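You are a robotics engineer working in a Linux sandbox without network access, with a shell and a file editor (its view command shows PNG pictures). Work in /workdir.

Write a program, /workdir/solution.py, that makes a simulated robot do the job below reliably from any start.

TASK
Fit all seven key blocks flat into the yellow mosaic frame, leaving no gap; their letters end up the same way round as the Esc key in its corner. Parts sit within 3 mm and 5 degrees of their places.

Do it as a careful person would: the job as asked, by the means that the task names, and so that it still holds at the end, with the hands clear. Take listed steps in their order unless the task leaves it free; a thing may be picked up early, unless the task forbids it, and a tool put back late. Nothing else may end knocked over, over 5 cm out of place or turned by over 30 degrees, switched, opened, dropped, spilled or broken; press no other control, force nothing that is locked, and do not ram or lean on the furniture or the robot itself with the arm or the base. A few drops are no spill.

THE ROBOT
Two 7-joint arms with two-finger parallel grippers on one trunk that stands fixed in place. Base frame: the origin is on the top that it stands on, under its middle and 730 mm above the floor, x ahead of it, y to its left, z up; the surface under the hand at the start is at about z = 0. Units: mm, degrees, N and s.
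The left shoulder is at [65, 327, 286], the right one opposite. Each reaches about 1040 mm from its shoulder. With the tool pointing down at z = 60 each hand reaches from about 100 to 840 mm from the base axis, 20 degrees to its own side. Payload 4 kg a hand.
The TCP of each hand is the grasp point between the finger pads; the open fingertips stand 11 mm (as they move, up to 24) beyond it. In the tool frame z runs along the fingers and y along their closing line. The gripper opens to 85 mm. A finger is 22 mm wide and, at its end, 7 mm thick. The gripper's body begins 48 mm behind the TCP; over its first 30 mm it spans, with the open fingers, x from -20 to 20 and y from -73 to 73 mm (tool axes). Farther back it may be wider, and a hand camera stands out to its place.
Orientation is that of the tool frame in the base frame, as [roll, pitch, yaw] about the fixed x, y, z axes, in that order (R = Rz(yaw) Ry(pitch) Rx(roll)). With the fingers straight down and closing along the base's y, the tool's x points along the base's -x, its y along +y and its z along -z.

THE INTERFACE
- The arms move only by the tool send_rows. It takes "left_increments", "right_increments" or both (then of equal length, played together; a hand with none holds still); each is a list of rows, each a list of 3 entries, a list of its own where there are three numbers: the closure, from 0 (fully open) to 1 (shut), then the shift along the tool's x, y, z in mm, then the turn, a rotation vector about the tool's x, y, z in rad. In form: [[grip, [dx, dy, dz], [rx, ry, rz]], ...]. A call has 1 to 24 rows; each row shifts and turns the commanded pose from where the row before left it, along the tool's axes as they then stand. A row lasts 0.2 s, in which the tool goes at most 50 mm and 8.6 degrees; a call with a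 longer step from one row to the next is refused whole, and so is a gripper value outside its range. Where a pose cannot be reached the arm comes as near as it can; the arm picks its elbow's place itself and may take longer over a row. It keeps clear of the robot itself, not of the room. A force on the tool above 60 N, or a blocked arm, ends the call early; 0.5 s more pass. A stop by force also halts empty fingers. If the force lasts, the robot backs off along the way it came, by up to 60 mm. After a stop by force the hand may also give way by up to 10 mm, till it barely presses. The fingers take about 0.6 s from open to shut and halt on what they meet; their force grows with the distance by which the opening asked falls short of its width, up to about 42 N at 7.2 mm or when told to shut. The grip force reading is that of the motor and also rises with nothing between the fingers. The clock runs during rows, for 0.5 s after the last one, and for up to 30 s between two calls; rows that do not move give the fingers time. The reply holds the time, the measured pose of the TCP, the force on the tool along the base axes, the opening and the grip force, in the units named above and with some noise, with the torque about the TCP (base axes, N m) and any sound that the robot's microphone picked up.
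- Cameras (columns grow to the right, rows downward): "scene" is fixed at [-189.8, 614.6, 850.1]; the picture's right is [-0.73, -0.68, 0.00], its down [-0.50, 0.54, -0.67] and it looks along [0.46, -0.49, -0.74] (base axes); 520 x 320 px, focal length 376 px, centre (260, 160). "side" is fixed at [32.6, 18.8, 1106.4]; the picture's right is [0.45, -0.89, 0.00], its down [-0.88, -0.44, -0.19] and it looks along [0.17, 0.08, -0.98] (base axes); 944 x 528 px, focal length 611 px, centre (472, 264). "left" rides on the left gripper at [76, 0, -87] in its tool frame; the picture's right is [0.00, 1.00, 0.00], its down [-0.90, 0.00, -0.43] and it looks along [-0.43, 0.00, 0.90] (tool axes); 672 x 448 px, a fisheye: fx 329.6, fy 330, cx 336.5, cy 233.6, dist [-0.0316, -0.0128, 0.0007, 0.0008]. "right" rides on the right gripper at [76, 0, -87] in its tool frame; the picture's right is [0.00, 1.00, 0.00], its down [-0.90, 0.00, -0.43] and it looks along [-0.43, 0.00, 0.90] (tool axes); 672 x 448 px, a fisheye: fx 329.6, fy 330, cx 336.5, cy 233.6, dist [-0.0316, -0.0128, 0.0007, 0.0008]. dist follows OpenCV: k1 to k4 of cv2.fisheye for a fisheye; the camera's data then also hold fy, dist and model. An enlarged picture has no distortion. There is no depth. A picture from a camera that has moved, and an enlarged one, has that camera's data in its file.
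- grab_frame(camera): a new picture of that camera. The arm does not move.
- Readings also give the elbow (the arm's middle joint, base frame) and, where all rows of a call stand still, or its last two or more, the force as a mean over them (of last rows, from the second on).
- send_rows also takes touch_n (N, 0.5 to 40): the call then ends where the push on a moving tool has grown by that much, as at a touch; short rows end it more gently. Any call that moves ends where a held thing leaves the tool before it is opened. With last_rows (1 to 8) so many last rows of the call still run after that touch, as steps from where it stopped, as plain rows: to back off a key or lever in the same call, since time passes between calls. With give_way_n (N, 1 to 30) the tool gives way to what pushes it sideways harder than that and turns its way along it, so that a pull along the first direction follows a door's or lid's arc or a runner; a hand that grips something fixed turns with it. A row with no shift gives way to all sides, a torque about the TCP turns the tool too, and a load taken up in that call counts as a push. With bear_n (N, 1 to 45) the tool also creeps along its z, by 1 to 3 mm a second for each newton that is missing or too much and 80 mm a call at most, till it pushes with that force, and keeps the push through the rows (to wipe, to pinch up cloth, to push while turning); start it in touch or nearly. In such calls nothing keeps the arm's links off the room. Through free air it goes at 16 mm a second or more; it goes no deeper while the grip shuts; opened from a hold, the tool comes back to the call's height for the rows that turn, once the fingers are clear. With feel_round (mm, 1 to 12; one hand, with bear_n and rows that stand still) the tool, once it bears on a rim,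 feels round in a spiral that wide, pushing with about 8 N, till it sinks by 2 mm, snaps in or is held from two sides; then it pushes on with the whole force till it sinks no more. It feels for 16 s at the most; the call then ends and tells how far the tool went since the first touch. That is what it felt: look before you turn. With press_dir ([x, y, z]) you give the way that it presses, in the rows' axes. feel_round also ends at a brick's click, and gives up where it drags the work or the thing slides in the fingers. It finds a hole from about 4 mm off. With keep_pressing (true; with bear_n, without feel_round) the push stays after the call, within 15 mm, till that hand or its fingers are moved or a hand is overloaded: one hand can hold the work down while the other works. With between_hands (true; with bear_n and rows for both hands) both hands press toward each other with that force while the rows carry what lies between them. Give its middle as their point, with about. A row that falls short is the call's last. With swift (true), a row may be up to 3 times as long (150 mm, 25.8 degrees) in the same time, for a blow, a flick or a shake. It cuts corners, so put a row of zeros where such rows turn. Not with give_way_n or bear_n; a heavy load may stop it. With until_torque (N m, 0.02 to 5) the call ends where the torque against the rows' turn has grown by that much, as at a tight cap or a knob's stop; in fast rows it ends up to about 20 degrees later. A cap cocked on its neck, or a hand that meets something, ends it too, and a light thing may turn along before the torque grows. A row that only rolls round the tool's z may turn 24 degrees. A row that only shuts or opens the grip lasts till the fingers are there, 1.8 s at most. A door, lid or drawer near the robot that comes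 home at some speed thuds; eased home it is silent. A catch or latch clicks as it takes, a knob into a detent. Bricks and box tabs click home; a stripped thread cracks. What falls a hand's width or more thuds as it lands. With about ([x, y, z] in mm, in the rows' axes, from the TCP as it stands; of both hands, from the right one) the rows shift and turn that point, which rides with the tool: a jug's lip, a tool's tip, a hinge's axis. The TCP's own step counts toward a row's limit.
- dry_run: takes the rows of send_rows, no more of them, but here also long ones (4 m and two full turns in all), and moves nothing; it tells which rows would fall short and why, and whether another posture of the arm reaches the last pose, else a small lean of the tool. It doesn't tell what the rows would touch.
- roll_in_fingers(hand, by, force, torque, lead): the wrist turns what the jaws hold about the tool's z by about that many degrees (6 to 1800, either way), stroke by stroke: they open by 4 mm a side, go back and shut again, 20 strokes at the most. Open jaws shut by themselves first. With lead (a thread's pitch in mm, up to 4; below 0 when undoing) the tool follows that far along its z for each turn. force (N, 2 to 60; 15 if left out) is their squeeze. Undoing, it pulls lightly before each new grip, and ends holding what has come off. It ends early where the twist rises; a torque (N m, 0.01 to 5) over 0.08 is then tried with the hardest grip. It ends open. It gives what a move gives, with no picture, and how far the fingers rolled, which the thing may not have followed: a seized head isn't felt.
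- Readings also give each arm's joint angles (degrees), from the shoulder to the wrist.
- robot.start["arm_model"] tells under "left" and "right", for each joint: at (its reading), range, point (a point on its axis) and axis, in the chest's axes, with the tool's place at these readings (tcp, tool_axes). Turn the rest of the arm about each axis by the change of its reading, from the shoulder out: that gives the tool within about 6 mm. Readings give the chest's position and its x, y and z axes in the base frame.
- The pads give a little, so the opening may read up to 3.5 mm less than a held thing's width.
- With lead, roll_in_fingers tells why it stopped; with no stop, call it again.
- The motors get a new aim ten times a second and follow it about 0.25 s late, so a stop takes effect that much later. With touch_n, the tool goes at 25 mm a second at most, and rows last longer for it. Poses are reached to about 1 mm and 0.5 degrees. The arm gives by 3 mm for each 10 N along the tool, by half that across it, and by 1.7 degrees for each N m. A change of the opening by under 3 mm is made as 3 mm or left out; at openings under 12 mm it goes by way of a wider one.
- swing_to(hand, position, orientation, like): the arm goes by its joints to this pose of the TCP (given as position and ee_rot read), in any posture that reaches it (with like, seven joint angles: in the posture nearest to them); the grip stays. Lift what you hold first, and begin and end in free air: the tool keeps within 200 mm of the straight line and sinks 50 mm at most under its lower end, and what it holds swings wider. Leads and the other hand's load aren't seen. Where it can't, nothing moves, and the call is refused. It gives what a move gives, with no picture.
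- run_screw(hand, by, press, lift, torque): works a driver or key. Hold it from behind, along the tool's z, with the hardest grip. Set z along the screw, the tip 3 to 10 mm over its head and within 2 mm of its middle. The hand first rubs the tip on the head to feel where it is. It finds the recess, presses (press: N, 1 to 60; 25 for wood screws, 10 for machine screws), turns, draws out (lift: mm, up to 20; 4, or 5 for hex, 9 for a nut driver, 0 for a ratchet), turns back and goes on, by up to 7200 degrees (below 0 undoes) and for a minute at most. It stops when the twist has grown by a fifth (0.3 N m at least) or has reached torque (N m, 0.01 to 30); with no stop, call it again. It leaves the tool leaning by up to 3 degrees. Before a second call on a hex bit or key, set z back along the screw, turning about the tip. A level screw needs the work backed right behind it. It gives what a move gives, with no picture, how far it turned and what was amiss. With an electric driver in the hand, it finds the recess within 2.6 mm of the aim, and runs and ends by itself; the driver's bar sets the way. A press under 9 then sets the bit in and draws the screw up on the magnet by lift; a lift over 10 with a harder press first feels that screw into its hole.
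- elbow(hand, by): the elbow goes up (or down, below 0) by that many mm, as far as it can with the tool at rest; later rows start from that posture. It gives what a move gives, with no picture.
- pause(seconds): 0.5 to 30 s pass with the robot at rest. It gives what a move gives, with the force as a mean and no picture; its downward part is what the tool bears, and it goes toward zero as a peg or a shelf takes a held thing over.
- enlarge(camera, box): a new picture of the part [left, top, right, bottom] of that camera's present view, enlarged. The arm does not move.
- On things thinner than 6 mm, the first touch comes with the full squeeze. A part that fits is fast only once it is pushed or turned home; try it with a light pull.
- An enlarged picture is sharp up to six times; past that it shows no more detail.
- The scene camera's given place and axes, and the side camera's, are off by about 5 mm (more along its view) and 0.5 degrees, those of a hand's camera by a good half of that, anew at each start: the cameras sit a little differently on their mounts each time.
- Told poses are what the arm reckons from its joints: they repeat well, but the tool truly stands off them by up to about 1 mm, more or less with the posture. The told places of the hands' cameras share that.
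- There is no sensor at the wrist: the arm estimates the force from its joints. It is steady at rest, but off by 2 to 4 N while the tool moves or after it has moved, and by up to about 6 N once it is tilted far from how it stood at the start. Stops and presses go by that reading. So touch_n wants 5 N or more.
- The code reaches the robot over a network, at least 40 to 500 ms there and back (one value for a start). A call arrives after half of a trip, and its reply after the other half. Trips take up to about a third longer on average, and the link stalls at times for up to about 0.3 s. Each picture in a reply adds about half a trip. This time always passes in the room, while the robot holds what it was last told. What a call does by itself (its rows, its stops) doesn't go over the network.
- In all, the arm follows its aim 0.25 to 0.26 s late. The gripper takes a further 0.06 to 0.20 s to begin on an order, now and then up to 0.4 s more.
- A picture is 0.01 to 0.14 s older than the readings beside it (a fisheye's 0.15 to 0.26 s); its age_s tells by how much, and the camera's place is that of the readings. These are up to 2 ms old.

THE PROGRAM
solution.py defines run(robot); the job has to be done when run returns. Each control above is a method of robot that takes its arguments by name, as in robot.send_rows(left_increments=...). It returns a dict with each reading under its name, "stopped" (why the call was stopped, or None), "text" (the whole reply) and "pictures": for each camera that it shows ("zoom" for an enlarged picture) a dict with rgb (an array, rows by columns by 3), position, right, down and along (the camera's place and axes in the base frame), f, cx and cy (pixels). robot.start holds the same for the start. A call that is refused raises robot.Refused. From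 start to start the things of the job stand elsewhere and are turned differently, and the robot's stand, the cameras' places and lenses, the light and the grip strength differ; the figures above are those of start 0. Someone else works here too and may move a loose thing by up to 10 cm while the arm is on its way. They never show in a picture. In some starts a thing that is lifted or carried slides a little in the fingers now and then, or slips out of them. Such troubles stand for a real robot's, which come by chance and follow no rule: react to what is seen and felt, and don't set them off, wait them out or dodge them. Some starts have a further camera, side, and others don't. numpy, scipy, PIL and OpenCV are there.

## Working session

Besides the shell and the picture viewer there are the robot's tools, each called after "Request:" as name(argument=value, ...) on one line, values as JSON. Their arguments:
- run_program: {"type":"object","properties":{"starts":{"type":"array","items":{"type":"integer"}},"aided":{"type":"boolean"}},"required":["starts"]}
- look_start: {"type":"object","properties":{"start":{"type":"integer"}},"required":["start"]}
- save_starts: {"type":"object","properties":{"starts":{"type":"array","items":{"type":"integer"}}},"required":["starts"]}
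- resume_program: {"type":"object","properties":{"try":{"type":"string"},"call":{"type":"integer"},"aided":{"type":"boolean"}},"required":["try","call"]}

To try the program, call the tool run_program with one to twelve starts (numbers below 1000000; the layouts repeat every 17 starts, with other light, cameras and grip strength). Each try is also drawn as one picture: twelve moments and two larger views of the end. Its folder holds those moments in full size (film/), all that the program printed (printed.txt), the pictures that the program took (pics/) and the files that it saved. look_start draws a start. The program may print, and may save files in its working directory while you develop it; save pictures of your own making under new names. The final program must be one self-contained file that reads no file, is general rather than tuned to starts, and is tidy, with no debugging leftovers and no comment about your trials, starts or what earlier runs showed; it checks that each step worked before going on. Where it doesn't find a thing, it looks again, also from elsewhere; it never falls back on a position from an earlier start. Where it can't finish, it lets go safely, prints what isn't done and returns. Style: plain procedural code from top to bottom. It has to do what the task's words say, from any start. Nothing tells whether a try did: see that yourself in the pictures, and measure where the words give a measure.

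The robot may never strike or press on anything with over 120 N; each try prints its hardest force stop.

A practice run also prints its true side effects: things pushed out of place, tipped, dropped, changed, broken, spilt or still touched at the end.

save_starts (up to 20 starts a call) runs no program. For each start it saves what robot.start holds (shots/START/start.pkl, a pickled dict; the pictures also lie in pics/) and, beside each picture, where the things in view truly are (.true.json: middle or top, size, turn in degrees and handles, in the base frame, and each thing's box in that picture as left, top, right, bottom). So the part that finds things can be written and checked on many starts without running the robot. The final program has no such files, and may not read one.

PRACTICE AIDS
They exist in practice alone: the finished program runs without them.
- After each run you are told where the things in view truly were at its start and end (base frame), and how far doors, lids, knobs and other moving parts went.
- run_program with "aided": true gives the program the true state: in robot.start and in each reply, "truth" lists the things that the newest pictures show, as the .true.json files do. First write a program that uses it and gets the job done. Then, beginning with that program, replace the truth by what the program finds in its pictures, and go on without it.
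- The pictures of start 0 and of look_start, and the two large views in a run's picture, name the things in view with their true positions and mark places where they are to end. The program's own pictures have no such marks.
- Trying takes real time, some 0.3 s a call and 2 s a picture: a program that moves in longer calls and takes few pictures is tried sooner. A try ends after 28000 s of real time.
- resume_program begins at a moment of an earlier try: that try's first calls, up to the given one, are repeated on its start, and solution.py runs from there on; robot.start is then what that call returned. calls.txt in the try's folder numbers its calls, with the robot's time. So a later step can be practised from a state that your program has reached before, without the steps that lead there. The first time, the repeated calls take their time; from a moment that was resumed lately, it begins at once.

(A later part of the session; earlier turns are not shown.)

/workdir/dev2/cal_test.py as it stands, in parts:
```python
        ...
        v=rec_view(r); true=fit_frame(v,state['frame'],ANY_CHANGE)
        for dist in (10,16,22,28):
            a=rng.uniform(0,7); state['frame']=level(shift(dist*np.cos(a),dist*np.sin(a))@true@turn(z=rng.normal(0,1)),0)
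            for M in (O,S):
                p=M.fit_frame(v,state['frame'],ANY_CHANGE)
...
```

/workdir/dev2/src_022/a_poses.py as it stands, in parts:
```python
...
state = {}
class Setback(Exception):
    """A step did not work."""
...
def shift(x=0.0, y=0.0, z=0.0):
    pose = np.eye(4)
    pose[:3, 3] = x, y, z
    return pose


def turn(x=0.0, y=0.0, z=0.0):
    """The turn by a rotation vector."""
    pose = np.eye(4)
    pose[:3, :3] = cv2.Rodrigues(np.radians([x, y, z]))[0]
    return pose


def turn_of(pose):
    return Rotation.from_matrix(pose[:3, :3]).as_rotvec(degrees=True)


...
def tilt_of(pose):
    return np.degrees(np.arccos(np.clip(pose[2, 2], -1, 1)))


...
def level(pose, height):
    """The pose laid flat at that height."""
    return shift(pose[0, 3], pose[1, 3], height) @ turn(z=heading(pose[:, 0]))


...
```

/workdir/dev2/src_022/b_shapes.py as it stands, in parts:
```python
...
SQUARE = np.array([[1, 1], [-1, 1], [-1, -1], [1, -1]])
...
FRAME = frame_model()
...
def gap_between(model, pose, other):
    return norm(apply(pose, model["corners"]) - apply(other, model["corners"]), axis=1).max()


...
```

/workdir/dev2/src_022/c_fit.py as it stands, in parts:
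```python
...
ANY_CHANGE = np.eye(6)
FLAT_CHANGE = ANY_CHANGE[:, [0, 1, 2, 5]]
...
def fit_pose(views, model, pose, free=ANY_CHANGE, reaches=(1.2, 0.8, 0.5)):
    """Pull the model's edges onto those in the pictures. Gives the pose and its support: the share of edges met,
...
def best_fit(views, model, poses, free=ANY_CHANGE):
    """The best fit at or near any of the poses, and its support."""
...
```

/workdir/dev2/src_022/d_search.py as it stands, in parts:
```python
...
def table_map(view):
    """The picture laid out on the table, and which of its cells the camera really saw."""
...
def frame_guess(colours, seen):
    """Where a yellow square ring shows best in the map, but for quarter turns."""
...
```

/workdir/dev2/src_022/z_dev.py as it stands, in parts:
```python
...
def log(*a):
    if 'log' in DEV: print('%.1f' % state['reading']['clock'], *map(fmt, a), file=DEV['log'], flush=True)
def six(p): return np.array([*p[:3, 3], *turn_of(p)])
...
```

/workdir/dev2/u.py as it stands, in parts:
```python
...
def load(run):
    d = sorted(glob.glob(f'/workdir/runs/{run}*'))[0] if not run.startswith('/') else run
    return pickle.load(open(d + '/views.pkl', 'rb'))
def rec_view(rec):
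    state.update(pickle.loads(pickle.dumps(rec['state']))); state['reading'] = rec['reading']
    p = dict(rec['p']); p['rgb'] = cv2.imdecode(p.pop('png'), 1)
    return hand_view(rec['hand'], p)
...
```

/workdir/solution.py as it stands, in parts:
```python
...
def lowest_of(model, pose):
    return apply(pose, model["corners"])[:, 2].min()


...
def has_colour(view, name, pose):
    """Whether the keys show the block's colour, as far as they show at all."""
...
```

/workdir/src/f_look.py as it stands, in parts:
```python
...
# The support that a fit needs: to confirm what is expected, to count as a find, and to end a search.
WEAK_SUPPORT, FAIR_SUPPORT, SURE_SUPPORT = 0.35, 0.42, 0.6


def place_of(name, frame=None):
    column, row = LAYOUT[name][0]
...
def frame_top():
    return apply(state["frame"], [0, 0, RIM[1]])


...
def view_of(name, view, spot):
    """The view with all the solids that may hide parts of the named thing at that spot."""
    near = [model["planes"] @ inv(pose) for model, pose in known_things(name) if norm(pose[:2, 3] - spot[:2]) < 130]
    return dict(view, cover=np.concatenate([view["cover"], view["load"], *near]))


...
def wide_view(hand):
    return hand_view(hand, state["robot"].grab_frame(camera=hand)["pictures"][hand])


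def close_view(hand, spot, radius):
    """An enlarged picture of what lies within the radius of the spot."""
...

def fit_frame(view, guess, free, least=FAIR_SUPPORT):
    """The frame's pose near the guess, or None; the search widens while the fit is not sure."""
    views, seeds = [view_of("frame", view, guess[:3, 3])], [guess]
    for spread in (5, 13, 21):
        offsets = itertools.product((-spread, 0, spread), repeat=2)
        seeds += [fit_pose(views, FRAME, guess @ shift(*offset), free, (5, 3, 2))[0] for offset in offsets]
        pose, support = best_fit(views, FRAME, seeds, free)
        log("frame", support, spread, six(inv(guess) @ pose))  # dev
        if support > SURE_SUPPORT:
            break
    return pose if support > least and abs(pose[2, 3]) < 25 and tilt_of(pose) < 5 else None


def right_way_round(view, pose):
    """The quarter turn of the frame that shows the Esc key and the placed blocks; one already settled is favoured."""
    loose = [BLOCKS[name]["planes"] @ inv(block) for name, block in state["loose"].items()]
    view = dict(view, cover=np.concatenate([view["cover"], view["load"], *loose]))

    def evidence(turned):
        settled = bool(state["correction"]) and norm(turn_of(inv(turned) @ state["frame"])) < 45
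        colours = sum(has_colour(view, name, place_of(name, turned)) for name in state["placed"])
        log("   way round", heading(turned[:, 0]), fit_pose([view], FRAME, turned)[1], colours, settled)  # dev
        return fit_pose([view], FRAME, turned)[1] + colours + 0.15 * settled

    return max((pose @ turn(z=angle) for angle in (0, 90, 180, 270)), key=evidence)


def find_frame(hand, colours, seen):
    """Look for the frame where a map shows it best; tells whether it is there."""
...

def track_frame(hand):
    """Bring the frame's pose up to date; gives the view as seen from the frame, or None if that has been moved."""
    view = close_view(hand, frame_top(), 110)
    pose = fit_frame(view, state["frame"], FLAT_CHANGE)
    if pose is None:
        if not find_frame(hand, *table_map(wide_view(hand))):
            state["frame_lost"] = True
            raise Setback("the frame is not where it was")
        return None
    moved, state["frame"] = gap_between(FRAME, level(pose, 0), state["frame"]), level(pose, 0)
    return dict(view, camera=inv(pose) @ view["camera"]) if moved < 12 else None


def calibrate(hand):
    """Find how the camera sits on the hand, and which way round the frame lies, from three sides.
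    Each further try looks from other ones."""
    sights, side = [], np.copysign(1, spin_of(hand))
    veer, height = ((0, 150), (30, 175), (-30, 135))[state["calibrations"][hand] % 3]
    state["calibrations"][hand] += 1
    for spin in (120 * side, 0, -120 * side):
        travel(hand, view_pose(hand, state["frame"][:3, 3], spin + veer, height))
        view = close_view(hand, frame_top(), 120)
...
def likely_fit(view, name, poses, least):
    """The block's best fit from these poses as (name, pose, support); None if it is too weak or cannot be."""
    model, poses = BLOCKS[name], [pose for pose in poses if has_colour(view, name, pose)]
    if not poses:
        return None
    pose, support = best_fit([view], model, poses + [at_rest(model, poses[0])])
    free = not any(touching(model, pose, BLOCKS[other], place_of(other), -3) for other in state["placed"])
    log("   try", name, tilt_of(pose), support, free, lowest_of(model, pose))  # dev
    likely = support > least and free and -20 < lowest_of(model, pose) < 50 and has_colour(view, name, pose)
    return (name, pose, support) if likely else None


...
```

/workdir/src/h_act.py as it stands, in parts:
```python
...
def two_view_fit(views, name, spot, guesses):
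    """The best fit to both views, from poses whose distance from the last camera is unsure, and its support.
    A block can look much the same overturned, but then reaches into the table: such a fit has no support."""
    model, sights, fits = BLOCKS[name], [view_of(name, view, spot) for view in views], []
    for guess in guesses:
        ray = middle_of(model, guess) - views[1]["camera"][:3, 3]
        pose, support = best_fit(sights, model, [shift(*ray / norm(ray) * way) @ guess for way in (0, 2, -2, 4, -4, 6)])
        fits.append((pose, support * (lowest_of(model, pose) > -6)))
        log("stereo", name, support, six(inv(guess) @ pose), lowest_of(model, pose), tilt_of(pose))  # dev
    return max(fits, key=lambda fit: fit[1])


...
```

```bash
cd /workdir/dev2 && export OMP_NUM_THREADS=1 OPENBLAS_NUM_THREADS=1 && cat > cal_test2.py <<'EOF'
from u import *
import time, sys
def fit(view, guess):
    views=[view_of("frame", view, guess[:3, 3])]
    rough=[fit_pose(views, FRAME, guess @ shift(*o), ANY_CHANGE, (5, 3, 2))[0] for o in [(0, 0), *5 * SQUARE]]
    return best_fit(views, FRAME, [guess]+rough)
rng=np.random.default_rng(0); rows=[]; wrongs=[]
for d in sorted(glob.glob('/workdir/runs/'+sys.argv[1]+'*')):
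    R=[r for r in load(d) if 'calibrate' in r['tag'] or 'track_frame' in r['tag']]
    for r in R[::2]:
        v=rec_view(r); true,st=fit(v,state['frame'])
        if st<0.45: continue
        t=time.process_time(); g=frame_guess(*table_map(v)); t=time.process_time()-t
        g=min((g@turn(z=a) for a in (0,90,180,270)),key=lambda p:norm(turn_of(inv(p)@true)))
        rows.append((norm((g-true)[:2,3]),abs(turn_of(inv(g)@true)[2]),t,st,'calibrate' in r['tag']))
        if rows[-1][0]>5 or rows[-1][1]>4.5: print(d[-11:],r['tag'],len(state['placed']),np.array(rows[-1]))
        if 'calibrate' in r['tag']:
            for _ in range(3):
                a=rng.uniform(0,7); dist=rng.uniform(12,25); state['frame']=level(shift(dist*np.cos(a),dist*np.sin(a))@true,0)
                p,s=fit(v,state['frame'])
                if gap_between(FRAME,p,true)>2: wrongs.append((s,gap_between(FRAME,p,true),len(state['placed'])))
rows=np.array(rows); print(len(rows),np.percentile(rows,[0,50,90,99,100],axis=0))
print(np.array(sorted(wrongs)[::-1][:12]),len(wrongs))
EOF
(timeout 500 python cal_test2.py 017 > ct_a.txt 2>&1 &); timeout 500 python cal_test2.py '01[2568]' > ct_b.txt 2>&1; sleep 5; cat ct_a.txt ct_b.txt
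```

```text
168 [[0.04 0.03 0.63 0.6  0.  ]
 [2.21 1.25 0.68 0.71 0.  ]
 [3.4  2.44 0.87 0.79 1.  ]
 [4.34 3.31 1.34 0.85 1.  ]
 [4.39 3.51 1.36 0.88 1.  ]]
[[ 0.56 20.16  3.  ]
 [ 0.56 19.98  3.  ]
 [ 0.54 20.19  3.  ]
 [ 0.54 20.08  3.  ]
 [ 0.53  4.95  0.  ]
 [ 0.53 20.01  3.  ]
 [ 0.52 20.06  3.  ]
 [ 0.52 20.06  3.  ]
 [ 0.51 19.81  2.  ]
 [ 0.51 20.18  3.  ]
 [ 0.51 19.8   2.  ]
 [ 0.51 20.11  3.  ]] 111
/015_start9 check_mosaic/track_frame/close_view 1 [2.88 4.99 0.66 0.66 0.  ]
229 [[0.16 0.03 0.63 0.49 0.  ]
 [2.32 1.15 0.71 0.7  0.  ]
 [3.38 2.41 0.89 0.77 1.  ]
 [4.5  3.39 1.17 0.85 1.  ]
 [4.54 4.99 1.24 0.89 1.  ]]
[[ 0.55 20.12  3.  ]
 [ 0.55 22.63  3.  ]
 [ 0.55 22.63  3.  ]
 [ 0.54 20.17  2.  ]
 [ 0.53 20.19  3.  ]
 [ 0.52 20.17  3.  ]
 [ 0.51 20.16  3.  ]
 [ 0.5  20.03  3.  ]
 [ 0.49 20.09  3.  ]
 [ 0.48 21.42  3.  ]
 [ 0.48 21.28  3.  ]
 [ 0.48 20.    3.  ]] 135
```

```bash
cd /workdir && python - <<'EOF'
p='src/f_look.py'
s=open(p).read()
a=s.index('def fit_frame('); b=s.index('def right_way_round')
s=s[:a]+'''def fit_frame(view, guess, free, least=FAIR_SUPPORT):
    """The frame's pose near the guess or, if that fit is not sure, where the view shows a yellow ring; or None."""
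    views = [view_of("frame", view, guess[:3, 3])]

    def fit_from(seed):
        rough = [fit_pose(views, FRAME, seed @ shift(*offset), free, (5, 3, 2))[0] for offset in [(0, 0), *5 * SQUARE]]
        return best_fit(views, FRAME, [seed] + rough, free)

    pose, support = fit_from(guess)
    if support < SURE_SUPPORT:
        seed = frame_guess(*table_map(view))
        quarters = round(turn_of(inv(seed) @ guess)[2] / 90)
        pose, support = max((pose, support), fit_from(seed @ turn(z=90 * quarters)), key=lambda fit: fit[1])
    log("frame", support, six(inv(guess) @ pose))  # dev
    return pose if support > least and abs(pose[2, 3]) < 25 and tilt_of(pose) < 5 else None


'''+s[b:]
open(p,'w').write(s)
EOF
./build.sh && export OMP_NUM_THREADS=1 OPENBLAS_NUM_THREADS=1 && cd dev2 && sed -i 's/for dist in (10,16,22,28)/for dist in (10,16,22,28,40)/; s/for M in (O,S)/for M in (S,)/' cal_test.py && timeout 550 python cal_test.py
```

```text
1562 solution.py
147 [380.33 155.5   -1.06] -11.382930358639001 2.2
159 [380.56 155.57  -0.91] -11.374593222980492 1.7
172 [380.43 155.43  -0.77] -11.372404490435157 2.3
184 [380.32 155.62  -0.74] -11.363868433752694 0.6
(10, 'solution', 'ok') 36
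(16, 'solution', 'ok') 36
(22, 'solution', 'ok') 36
(28, 'solution', 'ok') 36
(40, 'solution', 'ok') 36
```

```bash
cd /workdir && python - <<'EOF'
p='src/f_look.py'
s=open(p).read()
a=s.index('def track_frame('); b=s.index('def calibrate(')
print(s[a:b])
s=s[:a]+'''def track_frame(hand):
    """Bring the frame's pose up to date; gives the view as seen from the frame, or None if that has been moved."""
    view = close_view(hand, frame_top(), 110)
    pose = fit_frame(view, state["frame"], FLAT_CHANGE)
    if pose is not None and gap_between(FRAME, level(pose, 0), state["frame"]) < 12:
        state["frame"] = level(pose, 0)
        return dict(view, camera=inv(pose) @ view["camera"])
    if not find_frame(hand, *table_map(wide_view(hand))):
        state["frame_lost"] = True
        raise Setback("the frame is not where it was")
    return None


'''+s[b:]
open(p,'w').write(s)
EOF
./build.sh; cat dev2/sum2.py
```

```text
def track_frame(hand):
    """Bring the frame's pose up to date; gives the view as seen from the frame, or None if that has been moved."""
    view = close_view(hand, frame_top(), 110)
    pose = fit_frame(view, state["frame"], FLAT_CHANGE)
    if pose is None:
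        if not find_frame(hand, *table_map(wide_view(hand))):
            state["frame_lost"] = True
            raise Setback("the frame is not where it was")
        return None
    moved, state["frame"] = gap_between(FRAME, level(pose, 0), state["frame"]), level(pose, 0)
    return dict(view, camera=inv(pose) @ view["camera"]) if moved < 12 else None



1562 solution.py
import sys,re,glob,numpy as np
acc={}
for d in sorted(glob.glob('/workdir/runs/'+sys.argv[1]+'*')):
    L=open(d+'/log.txt').read().splitlines(); tag=d.split('_')[-1]
    for l in L:
        w=l.split()
        if len(w)<3: continue
        k=w[1]
        def add(key,v): acc.setdefault(key,[]).append((v,tag,w[0]))
        if k=='stereo': add('stereo',float(w[3]))
        if k=='last': add('last',float(w[4]))
        if k=='held': add('held',float(w[3]))
        if k=='frame': add('frame',float(w[2]))
        if k=='check': add('check',float(w[3])); add('-gap',-float(w[5]))
        if k=='found' and w[2]!='None': add('found',float(w[3]))
        if k=='touch': add('-touch',float(re.search(r'\[(.*)\]',l).group(1).split()[2]))
        if k=='elbow': add('-elbow',-abs(float(w[2])))
        if k=='calibration': add('-cal',-max(abs(float(x)) for x in re.findall(r'\[([^]]*)\]',l)[1].split()))
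        if k=='search' or ('dry run' in l and 'every row' not in l) or ('  > ' in l and 'stopped' in l and 'as was asked' not in l and 'left the tool' not in l): print(tag,l[:200])
        if k=='SETBACK' and not re.search('left the tool|did not close|not where it was',l): print(tag,l[:150])
        if k=='plan' and w[4]=='False': print(tag,' '.join(w[:8]))
for k,v in acc.items(): print(k,len(v),' '.join('%.2f(%s@%s)'%(a,b[5:],c) for a,b,c in sorted(set(v))[:5]))
```

Request:
run_program(starts=[65,77,78,79,80,81,82,83,84,85,86,87], aided=false)

```text
start 65: the program ran to its end; ended at 463 s after 226 calls; force stops 0; side effects: none; picture: runs/023_start65/film.png
truly, at the start (base frame, mm): mosaic frame middle [385.0, 150.0, 14.0], turned -11.0 degrees; blue key block middle [318.0, -278.0, 21.0], turned -3.0 degrees; red key block middle [483.0, -18.0, 23.0], turned 6.0 degrees; cream key block middle [350.0, 397.0, 26.0], turned -86.0 degrees; green key block middle [398.0, -192.0, 26.0], turned 90.0 degrees; black key block middle [310.0, 288.0, 26.0], turned 96.0 degrees; orange key block middle [468.0, 522.0, 23.0], turned -130.0 degrees; grey key block middle [494.0, 342.0, 21.0], turned -19.0 degrees; right block board middle [350.0, -132.0, 5.0], turned -89.0 degrees; left block board middle [342.0, 422.0, 5.0], turned -85.0 degrees
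truly, at the end (base frame, mm): mosaic frame middle [385.0, 150.0, 14.0], turned -11.0 degrees; blue key block middle [412.0, 184.0, 28.0], turned -11.0 degrees; red key block middle [381.0, 180.0, 28.0], turned -12.0 degrees; cream key block middle [396.0, 157.0, 28.0], turned -12.0 degrees; green key block middle [347.0, 158.0, 28.0], turned -12.0 degrees; black key block middle [419.0, 124.0, 28.0], turned -11.0 degrees; orange key block middle [386.0, 111.0, 28.0], turned -12.0 degrees; grey key block middle [351.0, 128.0, 28.0], turned -11.0 degrees
Done: all seven blocks lie flat in the frame.

start 77: the program ran to its end; ended at 613 s after 278 calls; force stops 0; side effects: none; picture: runs/023_start77/film.png
truly, at the start (base frame, mm): mosaic frame middle [411.0, 222.0, 14.0], turned -95.0 degrees; blue key block middle [436.0, -129.0, 26.0], turned 17.0 degrees; red key block middle [351.0, -218.0, 26.0], turned -24.0 degrees; cream key block middle [290.0, 389.0, 26.0], turned 155.0 degrees; green key block middle [441.0, 23.0, 26.0], turned 115.0 degrees; black key block middle [440.0, 405.0, 26.0], turned 171.0 degrees; orange key block middle [396.0, 519.0, 26.0], turned 69.0 degrees; grey key block middle [382.0, 620.0, 26.0], turned 50.0 degrees; right block board middle [370.0, -101.0, 5.0], turned -77.0 degrees; left block board middle [333.0, 479.0, 5.0], turned -87.0 degrees
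truly, at the end (base frame, mm): mosaic frame middle [411.0, 222.0, 14.0], turned -95.0 degrees; blue key block middle [448.0, 199.0, 28.0], turned -95.0 degrees; red key block middle [440.0, 230.0, 28.0], turned -95.0 degrees; cream key block middle [420.0, 213.0, 28.0], turned -95.0 degrees; green key block middle [415.0, 261.0, 28.0], turned -96.0 degrees; black key block middle [388.0, 186.0, 28.0], turned -95.0 degrees; orange key block middle [372.0, 216.0, 28.0], turned -95.0 degrees; grey key block middle [384.0, 254.0, 28.0], turned -95.0 degrees
move_block blue: the fingers did not close on it
move_block blue: it is not where it was
move_block red: stopped in row 8 (right hand): the held thing left the tool; the commanded pose is now the measured one
Done: all seven blocks lie flat in the frame.

start 78: the program ran to its end; ended at 478 s after 245 calls; force stops 0; side effects: none; picture: runs/023_start78/film.png
truly, at the start (base frame, mm): mosaic frame middle [482.0, -52.0, 14.0], turned 88.0 degrees; blue key block middle [455.0, -240.0, 22.0], turned -104.0 degrees; red key block middle [354.0, -211.0, 26.0], turned 73.0 degrees; cream key block middle [360.0, 175.0, 26.0], turned 55.0 degrees; green key block middle [367.0, -368.0, 26.0], turned -37.0 degrees; black key block middle [400.0, 366.0, 22.0], turned 83.0 degrees; orange key block middle [293.0, 285.0, 26.0], turned 6.0 degrees; grey key block middle [298.0, 379.0, 22.0], turned 104.0 degrees; right block board middle [286.0, -320.0, 5.0], turned -111.0 degrees; left block board middle [348.0, 230.0, 5.0], turned -90.0 degrees
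truly, at the end (base frame, mm): mosaic frame middle [482.0, -51.0, 14.0], turned 88.0 degrees; blue key block middle [444.0, -30.0, 28.0], turned 88.0 degrees; red key block middle [453.0, -60.0, 28.0], turned 88.0 degrees; cream key block middle [474.0, -42.0, 28.0], turned 88.0 degrees; green key block middle [481.0, -90.0, 28.0], turned 87.0 degrees; black key block middle [503.0, -13.0, 28.0], turned 88.0 degrees; orange key block middle [521.0, -44.0, 28.0], turned 88.0 degrees; grey key block middle [510.0, -82.0, 28.0], turned 88.0 degrees
move_block green: the fingers did not close on it
move_block green: it is not where it was
Done: all seven blocks lie flat in the frame.

start 79: the program ran to its end; ended at 537 s after 226 calls; force stops 0; side effects: none; picture: runs/023_start79/film.png
truly, at the start (base frame, mm): mosaic frame middle [483.0, 33.0, 14.0], turned -24.0 degrees; blue key block middle [454.0, -279.0, 26.0], turned -128.0 degrees; red key block middle [297.0, -339.0, 26.0], turned -169.0 degrees; cream key block middle [359.0, 280.0, 26.0], turned 39.0 degrees; green key block middle [471.0, -159.0, 24.0], turned -168.0 degrees; black key block middle [390.0, 419.0, 26.0], turned -128.0 degrees; orange key block middle [281.0, 385.0, 26.0], turned -17.0 degrees; grey key block middle [467.0, 328.0, 25.0], turned 109.0 degrees; right block board middle [345.0, -256.0, 5.0], turned -110.0 degrees; left block board middle [342.0, 304.0, 5.0], turned -95.0 degrees
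truly, at the end (base frame, mm): mosaic frame middle [483.0, 33.0, 14.0], turned -24.0 degrees; blue key block middle [517.0, 60.0, 28.0], turned -24.0 degrees; red key block middle [486.0, 63.0, 28.0], turned -24.0 degrees; cream key block middle [496.0, 37.0, 28.0], turned -24.0 degrees; green key block middle [448.0, 49.0, 28.0], turned -25.0 degrees; black key block middle [510.0, -1.0, 28.0], turned -24.0 degrees; orange key block middle [476.0, -7.0, 28.0], turned -24.0 degrees; grey key block middle [445.0, 18.0, 28.0], turned -24.0 degrees
Done: all seven blocks lie flat in the frame.

start 80: the program ran to its end; ended at 516 s after 252 calls; force stops 0; side effects: none; picture: runs/023_start80/film.png
truly, at the start (base frame, mm): mosaic frame middle [239.0, 189.0, 14.0], turned -11.0 degrees; blue key block middle [428.0, -66.0, 26.0], turned 96.0 degrees; red key block middle [274.0, 15.0, 26.0], turned -13.0 degrees; cream key block middle [355.0, 365.0, 25.0], turned -55.0 degrees; green key block middle [307.0, -199.0, 26.0], turned 93.0 degrees; black key block middle [335.0, 620.0, 26.0], turned -83.0 degrees; orange key block middle [253.0, 386.0, 26.0], turned -12.0 degrees; grey key block middle [336.0, 522.0, 26.0], turned 144.0 degrees; left block board middle [303.0, 496.0, 5.0], turned -90.0 degrees; right block board middle [315.0, -89.0, 5.0], turned -79.0 degrees
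truly, at the end (base frame, mm): mosaic frame middle [239.0, 190.0, 14.0], turned -11.0 degrees; blue key block middle [265.0, 224.0, 28.0], turned -11.0 degrees; red key block middle [234.0, 220.0, 28.0], turned -11.0 degrees; cream key block middle [249.0, 196.0, 28.0], turned -11.0 degrees; green key block middle [200.0, 197.0, 28.0], turned -11.0 degrees; black key block middle [273.0, 163.0, 28.0], turned -10.0 degrees; orange key block middle [241.0, 150.0, 28.0], turned -11.0 degrees; grey key block middle [205.0, 166.0, 28.0], turned -11.0 degrees
move_block green: the fingers did not close on it
move_block green: it is not where it was
Done: all seven blocks lie flat in the frame.

start 81: the program ran to its end; ended at 486 s after 218 calls; force stops 0; side effects: none; picture: runs/023_start81/film.png
truly, at the start (base frame, mm): mosaic frame middle [378.0, -288.0, 14.0], turned 84.0 degrees; blue key block middle [383.0, -547.0, 26.0], turned 122.0 degrees; red key block middle [322.0, -437.0, 26.0], turned 98.0 degrees; cream key block middle [294.0, 40.0, 26.0], turned 46.0 degrees; green key block middle [379.0, -660.0, 26.0], turned -113.0 degrees; black key block middle [426.0, -91.0, 26.0], turned 169.0 degrees; orange key block middle [401.0, 39.0, 26.0], turned -107.0 degrees; grey key block middle [404.0, 137.0, 26.0], turned -116.0 degrees; right block board middle [348.0, -540.0, 5.0], turned -90.0 degrees; left block board middle [347.0, 17.0, 5.0], turned -80.0 degrees
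truly, at the end (base frame, mm): mosaic frame middle [378.0, -288.0, 14.0], turned 84.0 degrees; blue key block middle [341.0, -265.0, 28.0], turned 84.0 degrees; red key block middle [348.0, -295.0, 28.0], turned 83.0 degrees; cream key block middle [370.0, -279.0, 28.0], turned 83.0 degrees; green key block middle [373.0, -327.0, 28.0], turned 83.0 degrees; black key block middle [401.0, -253.0, 28.0], turned 84.0 degrees; orange key block middle [417.0, -284.0, 28.0], turned 83.0 degrees; grey key block middle [403.0, -320.0, 28.0], turned 84.0 degrees
Done: all seven blocks lie flat in the frame.

start 82: the program ran to its end; ended at 487 s after 263 calls; force stops 0; side effects: none; picture: runs/023_start82/film.png
truly, at the start (base frame, mm): mosaic frame middle [385.0, 150.0, 14.0], turned -11.0 degrees; blue key block middle [318.0, -278.0, 21.0], turned -3.0 degrees; red key block middle [483.0, -18.0, 23.0], turned 6.0 degrees; cream key block middle [350.0, 397.0, 26.0], turned -86.0 degrees; green key block middle [398.0, -192.0, 26.0], turned 90.0 degrees; black key block middle [310.0, 288.0, 26.0], turned 96.0 degrees; orange key block middle [468.0, 522.0, 23.0], turned -130.0 degrees; grey key block middle [494.0, 342.0, 21.0], turned -19.0 degrees; left block board middle [342.0, 422.0, 5.0], turned -85.0 degrees; right block board middle [350.0, -132.0, 5.0], turned -89.0 degrees
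truly, at the end (base frame, mm): mosaic frame middle [385.0, 150.0, 14.0], turned -11.0 degrees; blue key block middle [412.0, 184.0, 28.0], turned -11.0 degrees; red key block middle [381.0, 180.0, 28.0], turned -11.0 degrees; cream key block middle [396.0, 157.0, 28.0], turned -11.0 degrees; green key block middle [347.0, 158.0, 28.0], turned -12.0 degrees; black key block middle [418.0, 124.0, 28.0], turned -11.0 degrees; orange key block middle [385.0, 110.0, 28.0], turned -11.0 degrees; grey key block middle [350.0, 128.0, 28.0], turned -12.0 degrees
move_block green: stopped in row 7 (right hand): the held thing left the tool; the commanded pose is now the measured one
move_block orange: stopped in row 6 (left hand): the held thing left the tool; the commanded pose is now the measured one
Done: all seven blocks lie flat in the frame.

start 83: the program ran to its end; ended at 406 s after 220 calls; force stops 0; side effects: none; picture: runs/023_start83/film.png
truly, at the start (base frame, mm): mosaic frame middle [467.0, 10.0, 14.0], turned 138.0 degrees; blue key block middle [448.0, -319.0, 26.0], turned -171.0 degrees; red key block middle [347.0, -382.0, 23.0], turned 1.0 degrees; cream key block middle [289.0, 320.0, 26.0], turned -108.0 degrees; green key block middle [323.0, -267.0, 26.0], turned 177.0 degrees; black key block middle [401.0, 283.0, 26.0], turned 116.0 degrees; orange key block middle [396.0, 475.0, 26.0], turned -103.0 degrees; grey key block middle [463.0, 404.0, 24.0], turned 18.0 degrees; right block board middle [365.0, -247.0, 5.0], turned -92.0 degrees; left block board middle [315.0, 363.0, 5.0], turned -106.0 degrees
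truly, at the end (base frame, mm): mosaic frame middle [467.0, 10.0, 14.0], turned 138.0 degrees; blue key block middle [426.0, -5.0, 28.0], turned 138.0 degrees; red key block middle [454.0, -17.0, 28.0], turned 137.0 degrees; cream key block middle [454.0, 10.0, 28.0], turned 137.0 degrees; green key block middle [495.0, -16.0, 28.0], turned 137.0 degrees; black key block middle [452.0, 51.0, 28.0], turned 138.0 degrees; orange key block middle [487.0, 45.0, 28.0], turned 138.0 degrees; grey key block middle [508.0, 12.0, 28.0], turned 137.0 degrees
Done: all seven blocks lie flat in the frame.

start 84: the program ran to its end; ended at 501 s after 253 calls; force stops 0; side effects: none; picture: runs/023_start84/film.png
truly, at the start (base frame, mm): mosaic frame middle [300.0, 190.0, 14.0], turned 71.0 degrees; blue key block middle [368.0, 37.0, 17.0], turned -22.0 degrees; red key block middle [217.0, -133.0, 26.0], turned -87.0 degrees; cream key block middle [193.0, 438.0, 26.0], turned -167.0 degrees; green key block middle [310.0, -207.0, 26.0], turned -146.0 degrees; black key block middle [375.0, 447.0, 22.0], turned 112.0 degrees; orange key block middle [183.0, 549.0, 26.0], turned 4.0 degrees; grey key block middle [362.0, 585.0, 26.0], turned 88.0 degrees; left block board middle [236.0, 492.0, 5.0], turned -92.0 degrees; right block board middle [260.0, -109.0, 5.0], turned -94.0 degrees
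truly, at the end (base frame, mm): mosaic frame middle [300.0, 190.0, 14.0], turned 71.0 degrees; blue key block middle [270.0, 221.0, 28.0], turned 71.0 degrees; red key block middle [269.0, 191.0, 28.0], turned 71.0 degrees; cream key block middle [294.0, 202.0, 28.0], turned 71.0 degrees; green key block middle [287.0, 153.0, 28.0], turned 69.0 degrees; black key block middle [331.0, 220.0, 28.0], turned 70.0 degrees; orange key block middle [339.0, 185.0, 28.0], turned 71.0 degrees; grey key block middle [318.0, 152.0, 28.0], turned 71.0 degrees
move_block green: the fingers did not close on it
move_block green: it is not where it was
Done: all seven blocks lie flat in the frame.

start 85: the program ran to its end; ended at 404 s after 226 calls; force stops 0; side effects: none; picture: runs/023_start85/film.png
truly, at the start (base frame, mm): mosaic frame middle [260.0, 69.0, 14.0], turned 35.0 degrees; blue key block middle [353.0, -317.0, 26.0], turned -138.0 degrees; red key block middle [268.0, -189.0, 26.0], turned 160.0 degrees; cream key block middle [308.0, 319.0, 26.0], turned -111.0 degrees; green key block middle [394.0, -199.0, 26.0], turned -16.0 degrees; black key block middle [392.0, 321.0, 26.0], turned 161.0 degrees; orange key block middle [261.0, 516.0, 26.0], turned -126.0 degrees; grey key block middle [427.0, 478.0, 26.0], turned -129.0 degrees; left block board middle [313.0, 433.0, 5.0], turned -85.0 degrees; right block board middle [320.0, -228.0, 5.0], turned -106.0 degrees
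truly, at the end (base frame, mm): mosaic frame middle [260.0, 69.0, 14.0], turned 35.0 degrees; blue key block middle [254.0, 112.0, 28.0], turned 35.0 degrees; red key block middle [235.0, 86.0, 28.0], turned 36.0 degrees; cream key block middle [263.0, 82.0, 28.0], turned 35.0 degrees; green key block middle [229.0, 47.0, 28.0], turned 35.0 degrees; black key block middle [303.0, 75.0, 28.0], turned 36.0 degrees; orange key block middle [290.0, 42.0, 28.0], turned 35.0 degrees; grey key block middle [253.0, 28.0, 28.0], turned 35.0 degrees
Done: all seven blocks lie flat in the frame.

start 86: the program ran to its end; ended at 478 s after 231 calls; force stops 0; side effects: none; picture: runs/023_start86/film.png
truly, at the start (base frame, mm): mosaic frame middle [387.0, 179.0, 14.0], turned -165.0 degrees; blue key block middle [412.0, -136.0, 26.0], turned 35.0 degrees; red key block middle [240.0, -45.0, 26.0], turned 53.0 degrees; cream key block middle [291.0, 411.0, 26.0], turned 20.0 degrees; green key block middle [273.0, -152.0, 26.0], turned 37.0 degrees; black key block middle [423.0, 401.0, 23.0], turned -124.0 degrees; orange key block middle [235.0, 549.0, 26.0], turned -8.0 degrees; grey key block middle [350.0, 579.0, 26.0], turned -11.0 degrees; left block board middle [288.0, 475.0, 5.0], turned -89.0 degrees; right block board middle [299.0, -143.0, 5.0], turned -78.0 degrees
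truly, at the end (base frame, mm): mosaic frame middle [387.0, 179.0, 14.0], turned -165.0 degrees; blue key block middle [379.0, 137.0, 28.0], turned -165.0 degrees; red key block middle [404.0, 154.0, 28.0], turned -165.0 degrees; cream key block middle [382.0, 167.0, 28.0], turned -165.0 degrees; green key block middle [425.0, 189.0, 28.0], turned -166.0 degrees; black key block middle [346.0, 187.0, 28.0], turned -164.0 degrees; orange key block middle [369.0, 214.0, 28.0], turned -165.0 degrees; grey key block middle [408.0, 215.0, 28.0], turned -165.0 degrees
Done: all seven blocks lie flat in the frame.

start 87: the program ran to its end; ended at 498 s after 261 calls; force stops 0; side effects: none; picture: runs/023_start87/film.png
truly, at the start (base frame, mm): mosaic frame middle [270.0, 189.0, 14.0], turned 158.0 degrees; blue key block middle [462.0, -84.0, 18.0], turned -71.0 degrees; red key block middle [321.0, 38.0, 24.0], turned -110.0 degrees; cream key block middle [428.0, 327.0, 17.0], turned 154.0 degrees; green key block middle [364.0, -185.0, 26.0], turned -90.0 degrees; black key block middle [438.0, 445.0, 22.0], turned -149.0 degrees; orange key block middle [281.0, 616.0, 22.0], turned 180.0 degrees; grey key block middle [322.0, 404.0, 26.0], turned 167.0 degrees; left block board middle [298.0, 480.0, 5.0], turned -90.0 degrees; right block board middle [296.0, -108.0, 5.0], turned -73.0 degrees
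truly, at the end (base frame, mm): mosaic frame middle [270.0, 189.0, 14.0], turned 158.0 degrees; blue key block middle [237.0, 160.0, 28.0], turned 158.0 degrees; red key block middle [267.0, 158.0, 28.0], turned 158.0 degrees; cream key block middle [257.0, 182.0, 28.0], turned 158.0 degrees; green key block middle [305.0, 174.0, 28.0], turned 157.0 degrees; black key block middle [241.0, 220.0, 28.0], turned 157.0 degrees; orange key block middle [275.0, 227.0, 28.0], turned 158.0 degrees; grey key block middle [308.0, 205.0, 28.0], turned 157.0 degrees
Done: all seven blocks lie flat in the frame.
```

```bash
cd /workdir && cp solution.py dev2/sol_023.py && sed -i "s/if k=='found' and w\[2\]!='None': add('found',float(w\[3\]))/if k=='found' and '(' in l: add('found',float(l.split('(')[1].split()[1]))/" dev2/sum2.py && python dev2/sum2.py 023; echo; echo "survey finds that are tilted > 30:"; for d in runs/023_*; do grep ' found ' $d/log.txt | grep '(' | awk -v d=$d '{t=$NF; sub(/\)/,"",t); if (t+0>30) print d, $0}' | cut -c1-170; done
```

```text
start87 80.6 plan blue right False 46.27 90 18.40
start87 323.2 plan black left False -39.76 0 15.80
-elbow 897 -178.54(87@112.0) -144.69(85@133.2) -143.28(77@586.6) -138.68(87@344.9) -135.60(78@236.9)
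frame 336 0.42(80@7.5) 0.42(82@9.4) 0.45(77@9.3) 0.45(79@11.1) 0.45(87@7.8)
found 184 0.46(83@9.9) 0.53(87@458.4) 0.55(83@9.9) 0.56(80@7.5) 0.57(87@7.8)
-cal 24 -3.28(83@78.8) -2.82(83@222.3) -2.26(77@361.7) -2.01(85@63.4) -1.96(84@77.1)
stereo 266 0.20(80@94.2) 0.24(87@421.1) 0.25(65@361.4) 0.27(65@318.4) 0.28(81@382.0)
last 93 0.48(83@366.6) 0.52(82@294.8) 0.52(85@368.1) 0.53(77@565.1) 0.53(83@234.2)
held 84 0.45(83@252.4) 0.51(81@455.2) 0.52(85@380.8) 0.55(80@356.5) 0.56(81@104.5)
-touch 168 -2.56(80@363.0) -2.21(87@306.1) -2.00(87@480.9) -1.96(78@325.7) -1.89(86@123.2)
check 336 0.54(85@148.1) 0.56(83@394.9) 0.56(85@394.1) 0.57(80@507.6) 0.57(83@265.7)
-gap 336 -2.53(65@413.3) -2.42(85@148.1) -2.32(81@169.4) -2.24(78@106.8) -2.24(81@372.2)

survey finds that are tilted > 30:
runs/023_start65 9.7 found [355.62 389.06  20.  ] (cream 0.82 [355.83 389.46   7.4 ] -176.22 178.64)
runs/023_start77 9.3 found [284.67 389.24  20.  ] (cream 0.72 [286.76 391.97  10.  ] 65.59 178.83)
runs/023_start79 11.1 found [364.67 277.57  20.  ] (cream 0.70 [364.07 277.39   6.33] -50.76 177.75)
runs/023_start81 9.8 found [293.91  43.97  20.  ] (cream 0.66 [292.83  45.74  11.56] -44.36 171.92)
runs/023_start82 9.4 found [345.86 396.37  20.  ] (cream 0.90 [346.43 395.02   4.44] -176.06 178.44)
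runs/023_start85 9.9 found [304.85 315.49  20.  ] (cream 0.64 [305.2  315.59  11.06] 159.48 176.69)
runs/023_start86 8.9 found [299.08 409.07  20.  ] (cream 0.77 [299.55 409.21   2.88] -69.59 179.20)
runs/023_start87 7.8 found [456.48 -57.75  20.  ] (blue 0.64 [461.2  -92.95  16.51] -70.86 93.04)
runs/023_start87 80.6 found [461.2  -92.95  16.51] (blue 0.73 [459.22 -91.8   13.29] -70.62 92.78)
```

```bash
cd /workdir && echo "cream tries just before an overturned find (tilt support free lowest):"; for s in 65 77 79 81 82 85 86; do grep -m1 -B14 'found.*(cream' runs/023_start$s/log.txt | grep 'try cream' | tail -3 | awk '{printf "[%s %s %s] ", $4,$5,$7} END{print ""}'; done; echo "true overturned finds in the drop tests (support, lowest):"; for d in runs/01[3568]_*; do grep 'try .* (120 180)' $d/log.txt | awk -v d=$d '$6>0.6 && $3!="cream" {print d, $1, $3, $6, $8}'; done | head -20; echo "lowest of upright survey finds:"; for d in runs/023_*; do awk '$1<40 && $2=="try" && $4<30 && $5>0.6 {print $7}' $d/log.txt; done | sort -n | sed -n '1,3p;$p'
```

```text
cream tries just before an overturned find (tilt support free lowest):
[1.14 0.57 15.41] [34.30 0.37 1.60] [178.64 0.82 -13.78] 
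[0.49 0.56 10.55] [0.46 0.57 10.78] [178.83 0.72 -11.13] 
[0.38 0.53 11.90] [29.35 0.33 6.97] [177.75 0.70 -14.96] 
[0.01 0.52 18.52] [0.01 0.52 18.51] [171.92 0.66 -9.93] 
[2.13 0.52 10.32] [2.12 0.52 10.34] [178.44 0.90 -16.91] 
[0.56 0.44 18.20] [0.54 0.44 18.38] [176.69 0.64 -10.58] 
[0.54 0.53 6.32] [0.57 0.53 6.99] [179.20 0.77 -18.25] 
true overturned finds in the drop tests (support, lowest):
runs/015_start4 489.9 grey 0.63 -0.31
runs/015_start9 159.2 red 0.74 9.99
runs/015_start9 419.0 grey 0.71 -4.13
runs/015_start9 419.0 grey 0.61 20.11
runs/015_start9 419.0 grey 0.61 -3.67
runs/016_start1 483.5 grey 0.73 -0.07
runs/016_start15 630.1 orange 0.82 0.02
lowest of upright survey finds:
-4.17
-3.94
-2.87
18.58
```

```bash
cd /workdir && python - <<'EOF'
p='src/f_look.py'
s=open(p).read()
def sub(old,new):
    global s
    assert s.count(old)==1,old
    s=s.replace(old,new)
sub('''    """The block's best fit from these poses as (name, pose, support); None if it is too weak or cannot be."""
''','''    """The block's best fit from these poses as (name, pose, support); None if it is too weak or cannot be.
    An upright block can look much like an overturned one that reaches into the table."""
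''')
sub('''    likely = support > least and free and -20 < lowest_of(model, pose) < 50 and has_colour(view, name, pose)
    return (name, pose, support) if likely else None
''','''    on_table = (SUNKEN if tilt_of(pose) > 120 else -20) < lowest_of(model, pose) < 50
    return (name, pose, support) if support > least and free and on_table and has_colour(view, name, pose) else None
''')
sub('''WEAK_SUPPORT, FAIR_SUPPORT, SURE_SUPPORT = 0.35, 0.42, 0.6
''','''WEAK_SUPPORT, FAIR_SUPPORT, SURE_SUPPORT = 0.35, 0.42, 0.6
# The height below which a block's lowest point counts as inside the table.
SUNKEN = -7.0
''')
open(p,'w').write(s)
p='src/h_act.py'
s=open(p).read()
sub('''    """The best fit to both views, from poses whose distance from the last camera is unsure, and its support.
    A block can look much the same overturned, but then reaches into the table: such a fit has no support."""
''','''    """The best fit to both views, from poses whose distance from the last camera is unsure, and its support.
    A fit that reaches into the table has none."""
''')
sub('(lowest_of(model, pose) > -6)','(lowest_of(model, pose) > SUNKEN)')
open(p,'w').write(s)
EOF
cat > dev2/lint.py <<'EOF'
import ast, builtins, re
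src=open('/workdir/solution.py').read(); t=ast.parse(src)
used={n.id for n in ast.walk(t) if isinstance(n,ast.Name) and isinstance(n.ctx,ast.Load)}
defs=[n.name for n in t.body if isinstance(n,(ast.FunctionDef,ast.ClassDef))]+[x.id for n in t.body if isinstance(n,ast.Assign) for tg in n.targets for x in ast.walk(tg) if isinstance(x,ast.Name)]
stored={n.id for n in ast.walk(t) if isinstance(n,ast.Name) and isinstance(n.ctx,ast.Store)}|{a.arg for n in ast.walk(t) if isinstance(n,ast.arguments) for a in n.args+n.kwonlyargs+[x for x in (n.vararg,n.kwarg) if x]}|{n.name for n in ast.walk(t) if isinstance(n,(ast.FunctionDef,ast.ClassDef,ast.ExceptHandler)) and n.name}|{(a.asname or a.name) for n in ast.walk(t) if isinstance(n,(ast.Import,ast.ImportFrom)) for a in n.names}
print('unused',[d for d in defs if d not in used],'undefined',[u for u in used if u not in stored and not hasattr(builtins,u)],
      'long',sum(len(l)>120 for l in src.splitlines()),'dev',re.findall(r'\blog\(|\bshow\(|\bkeep\(|# dev|\bopen\(|pickle|truth',src))
EOF
./build.sh final && python dev2/lint.py && cp solution.py dev2/final_024.py && md5sum solution.py
```

```text
1513 solution.py
unused ['run'] undefined [] long 0 dev []
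0cef4f92bb578952a8ad2b18ed513491  solution.py
```

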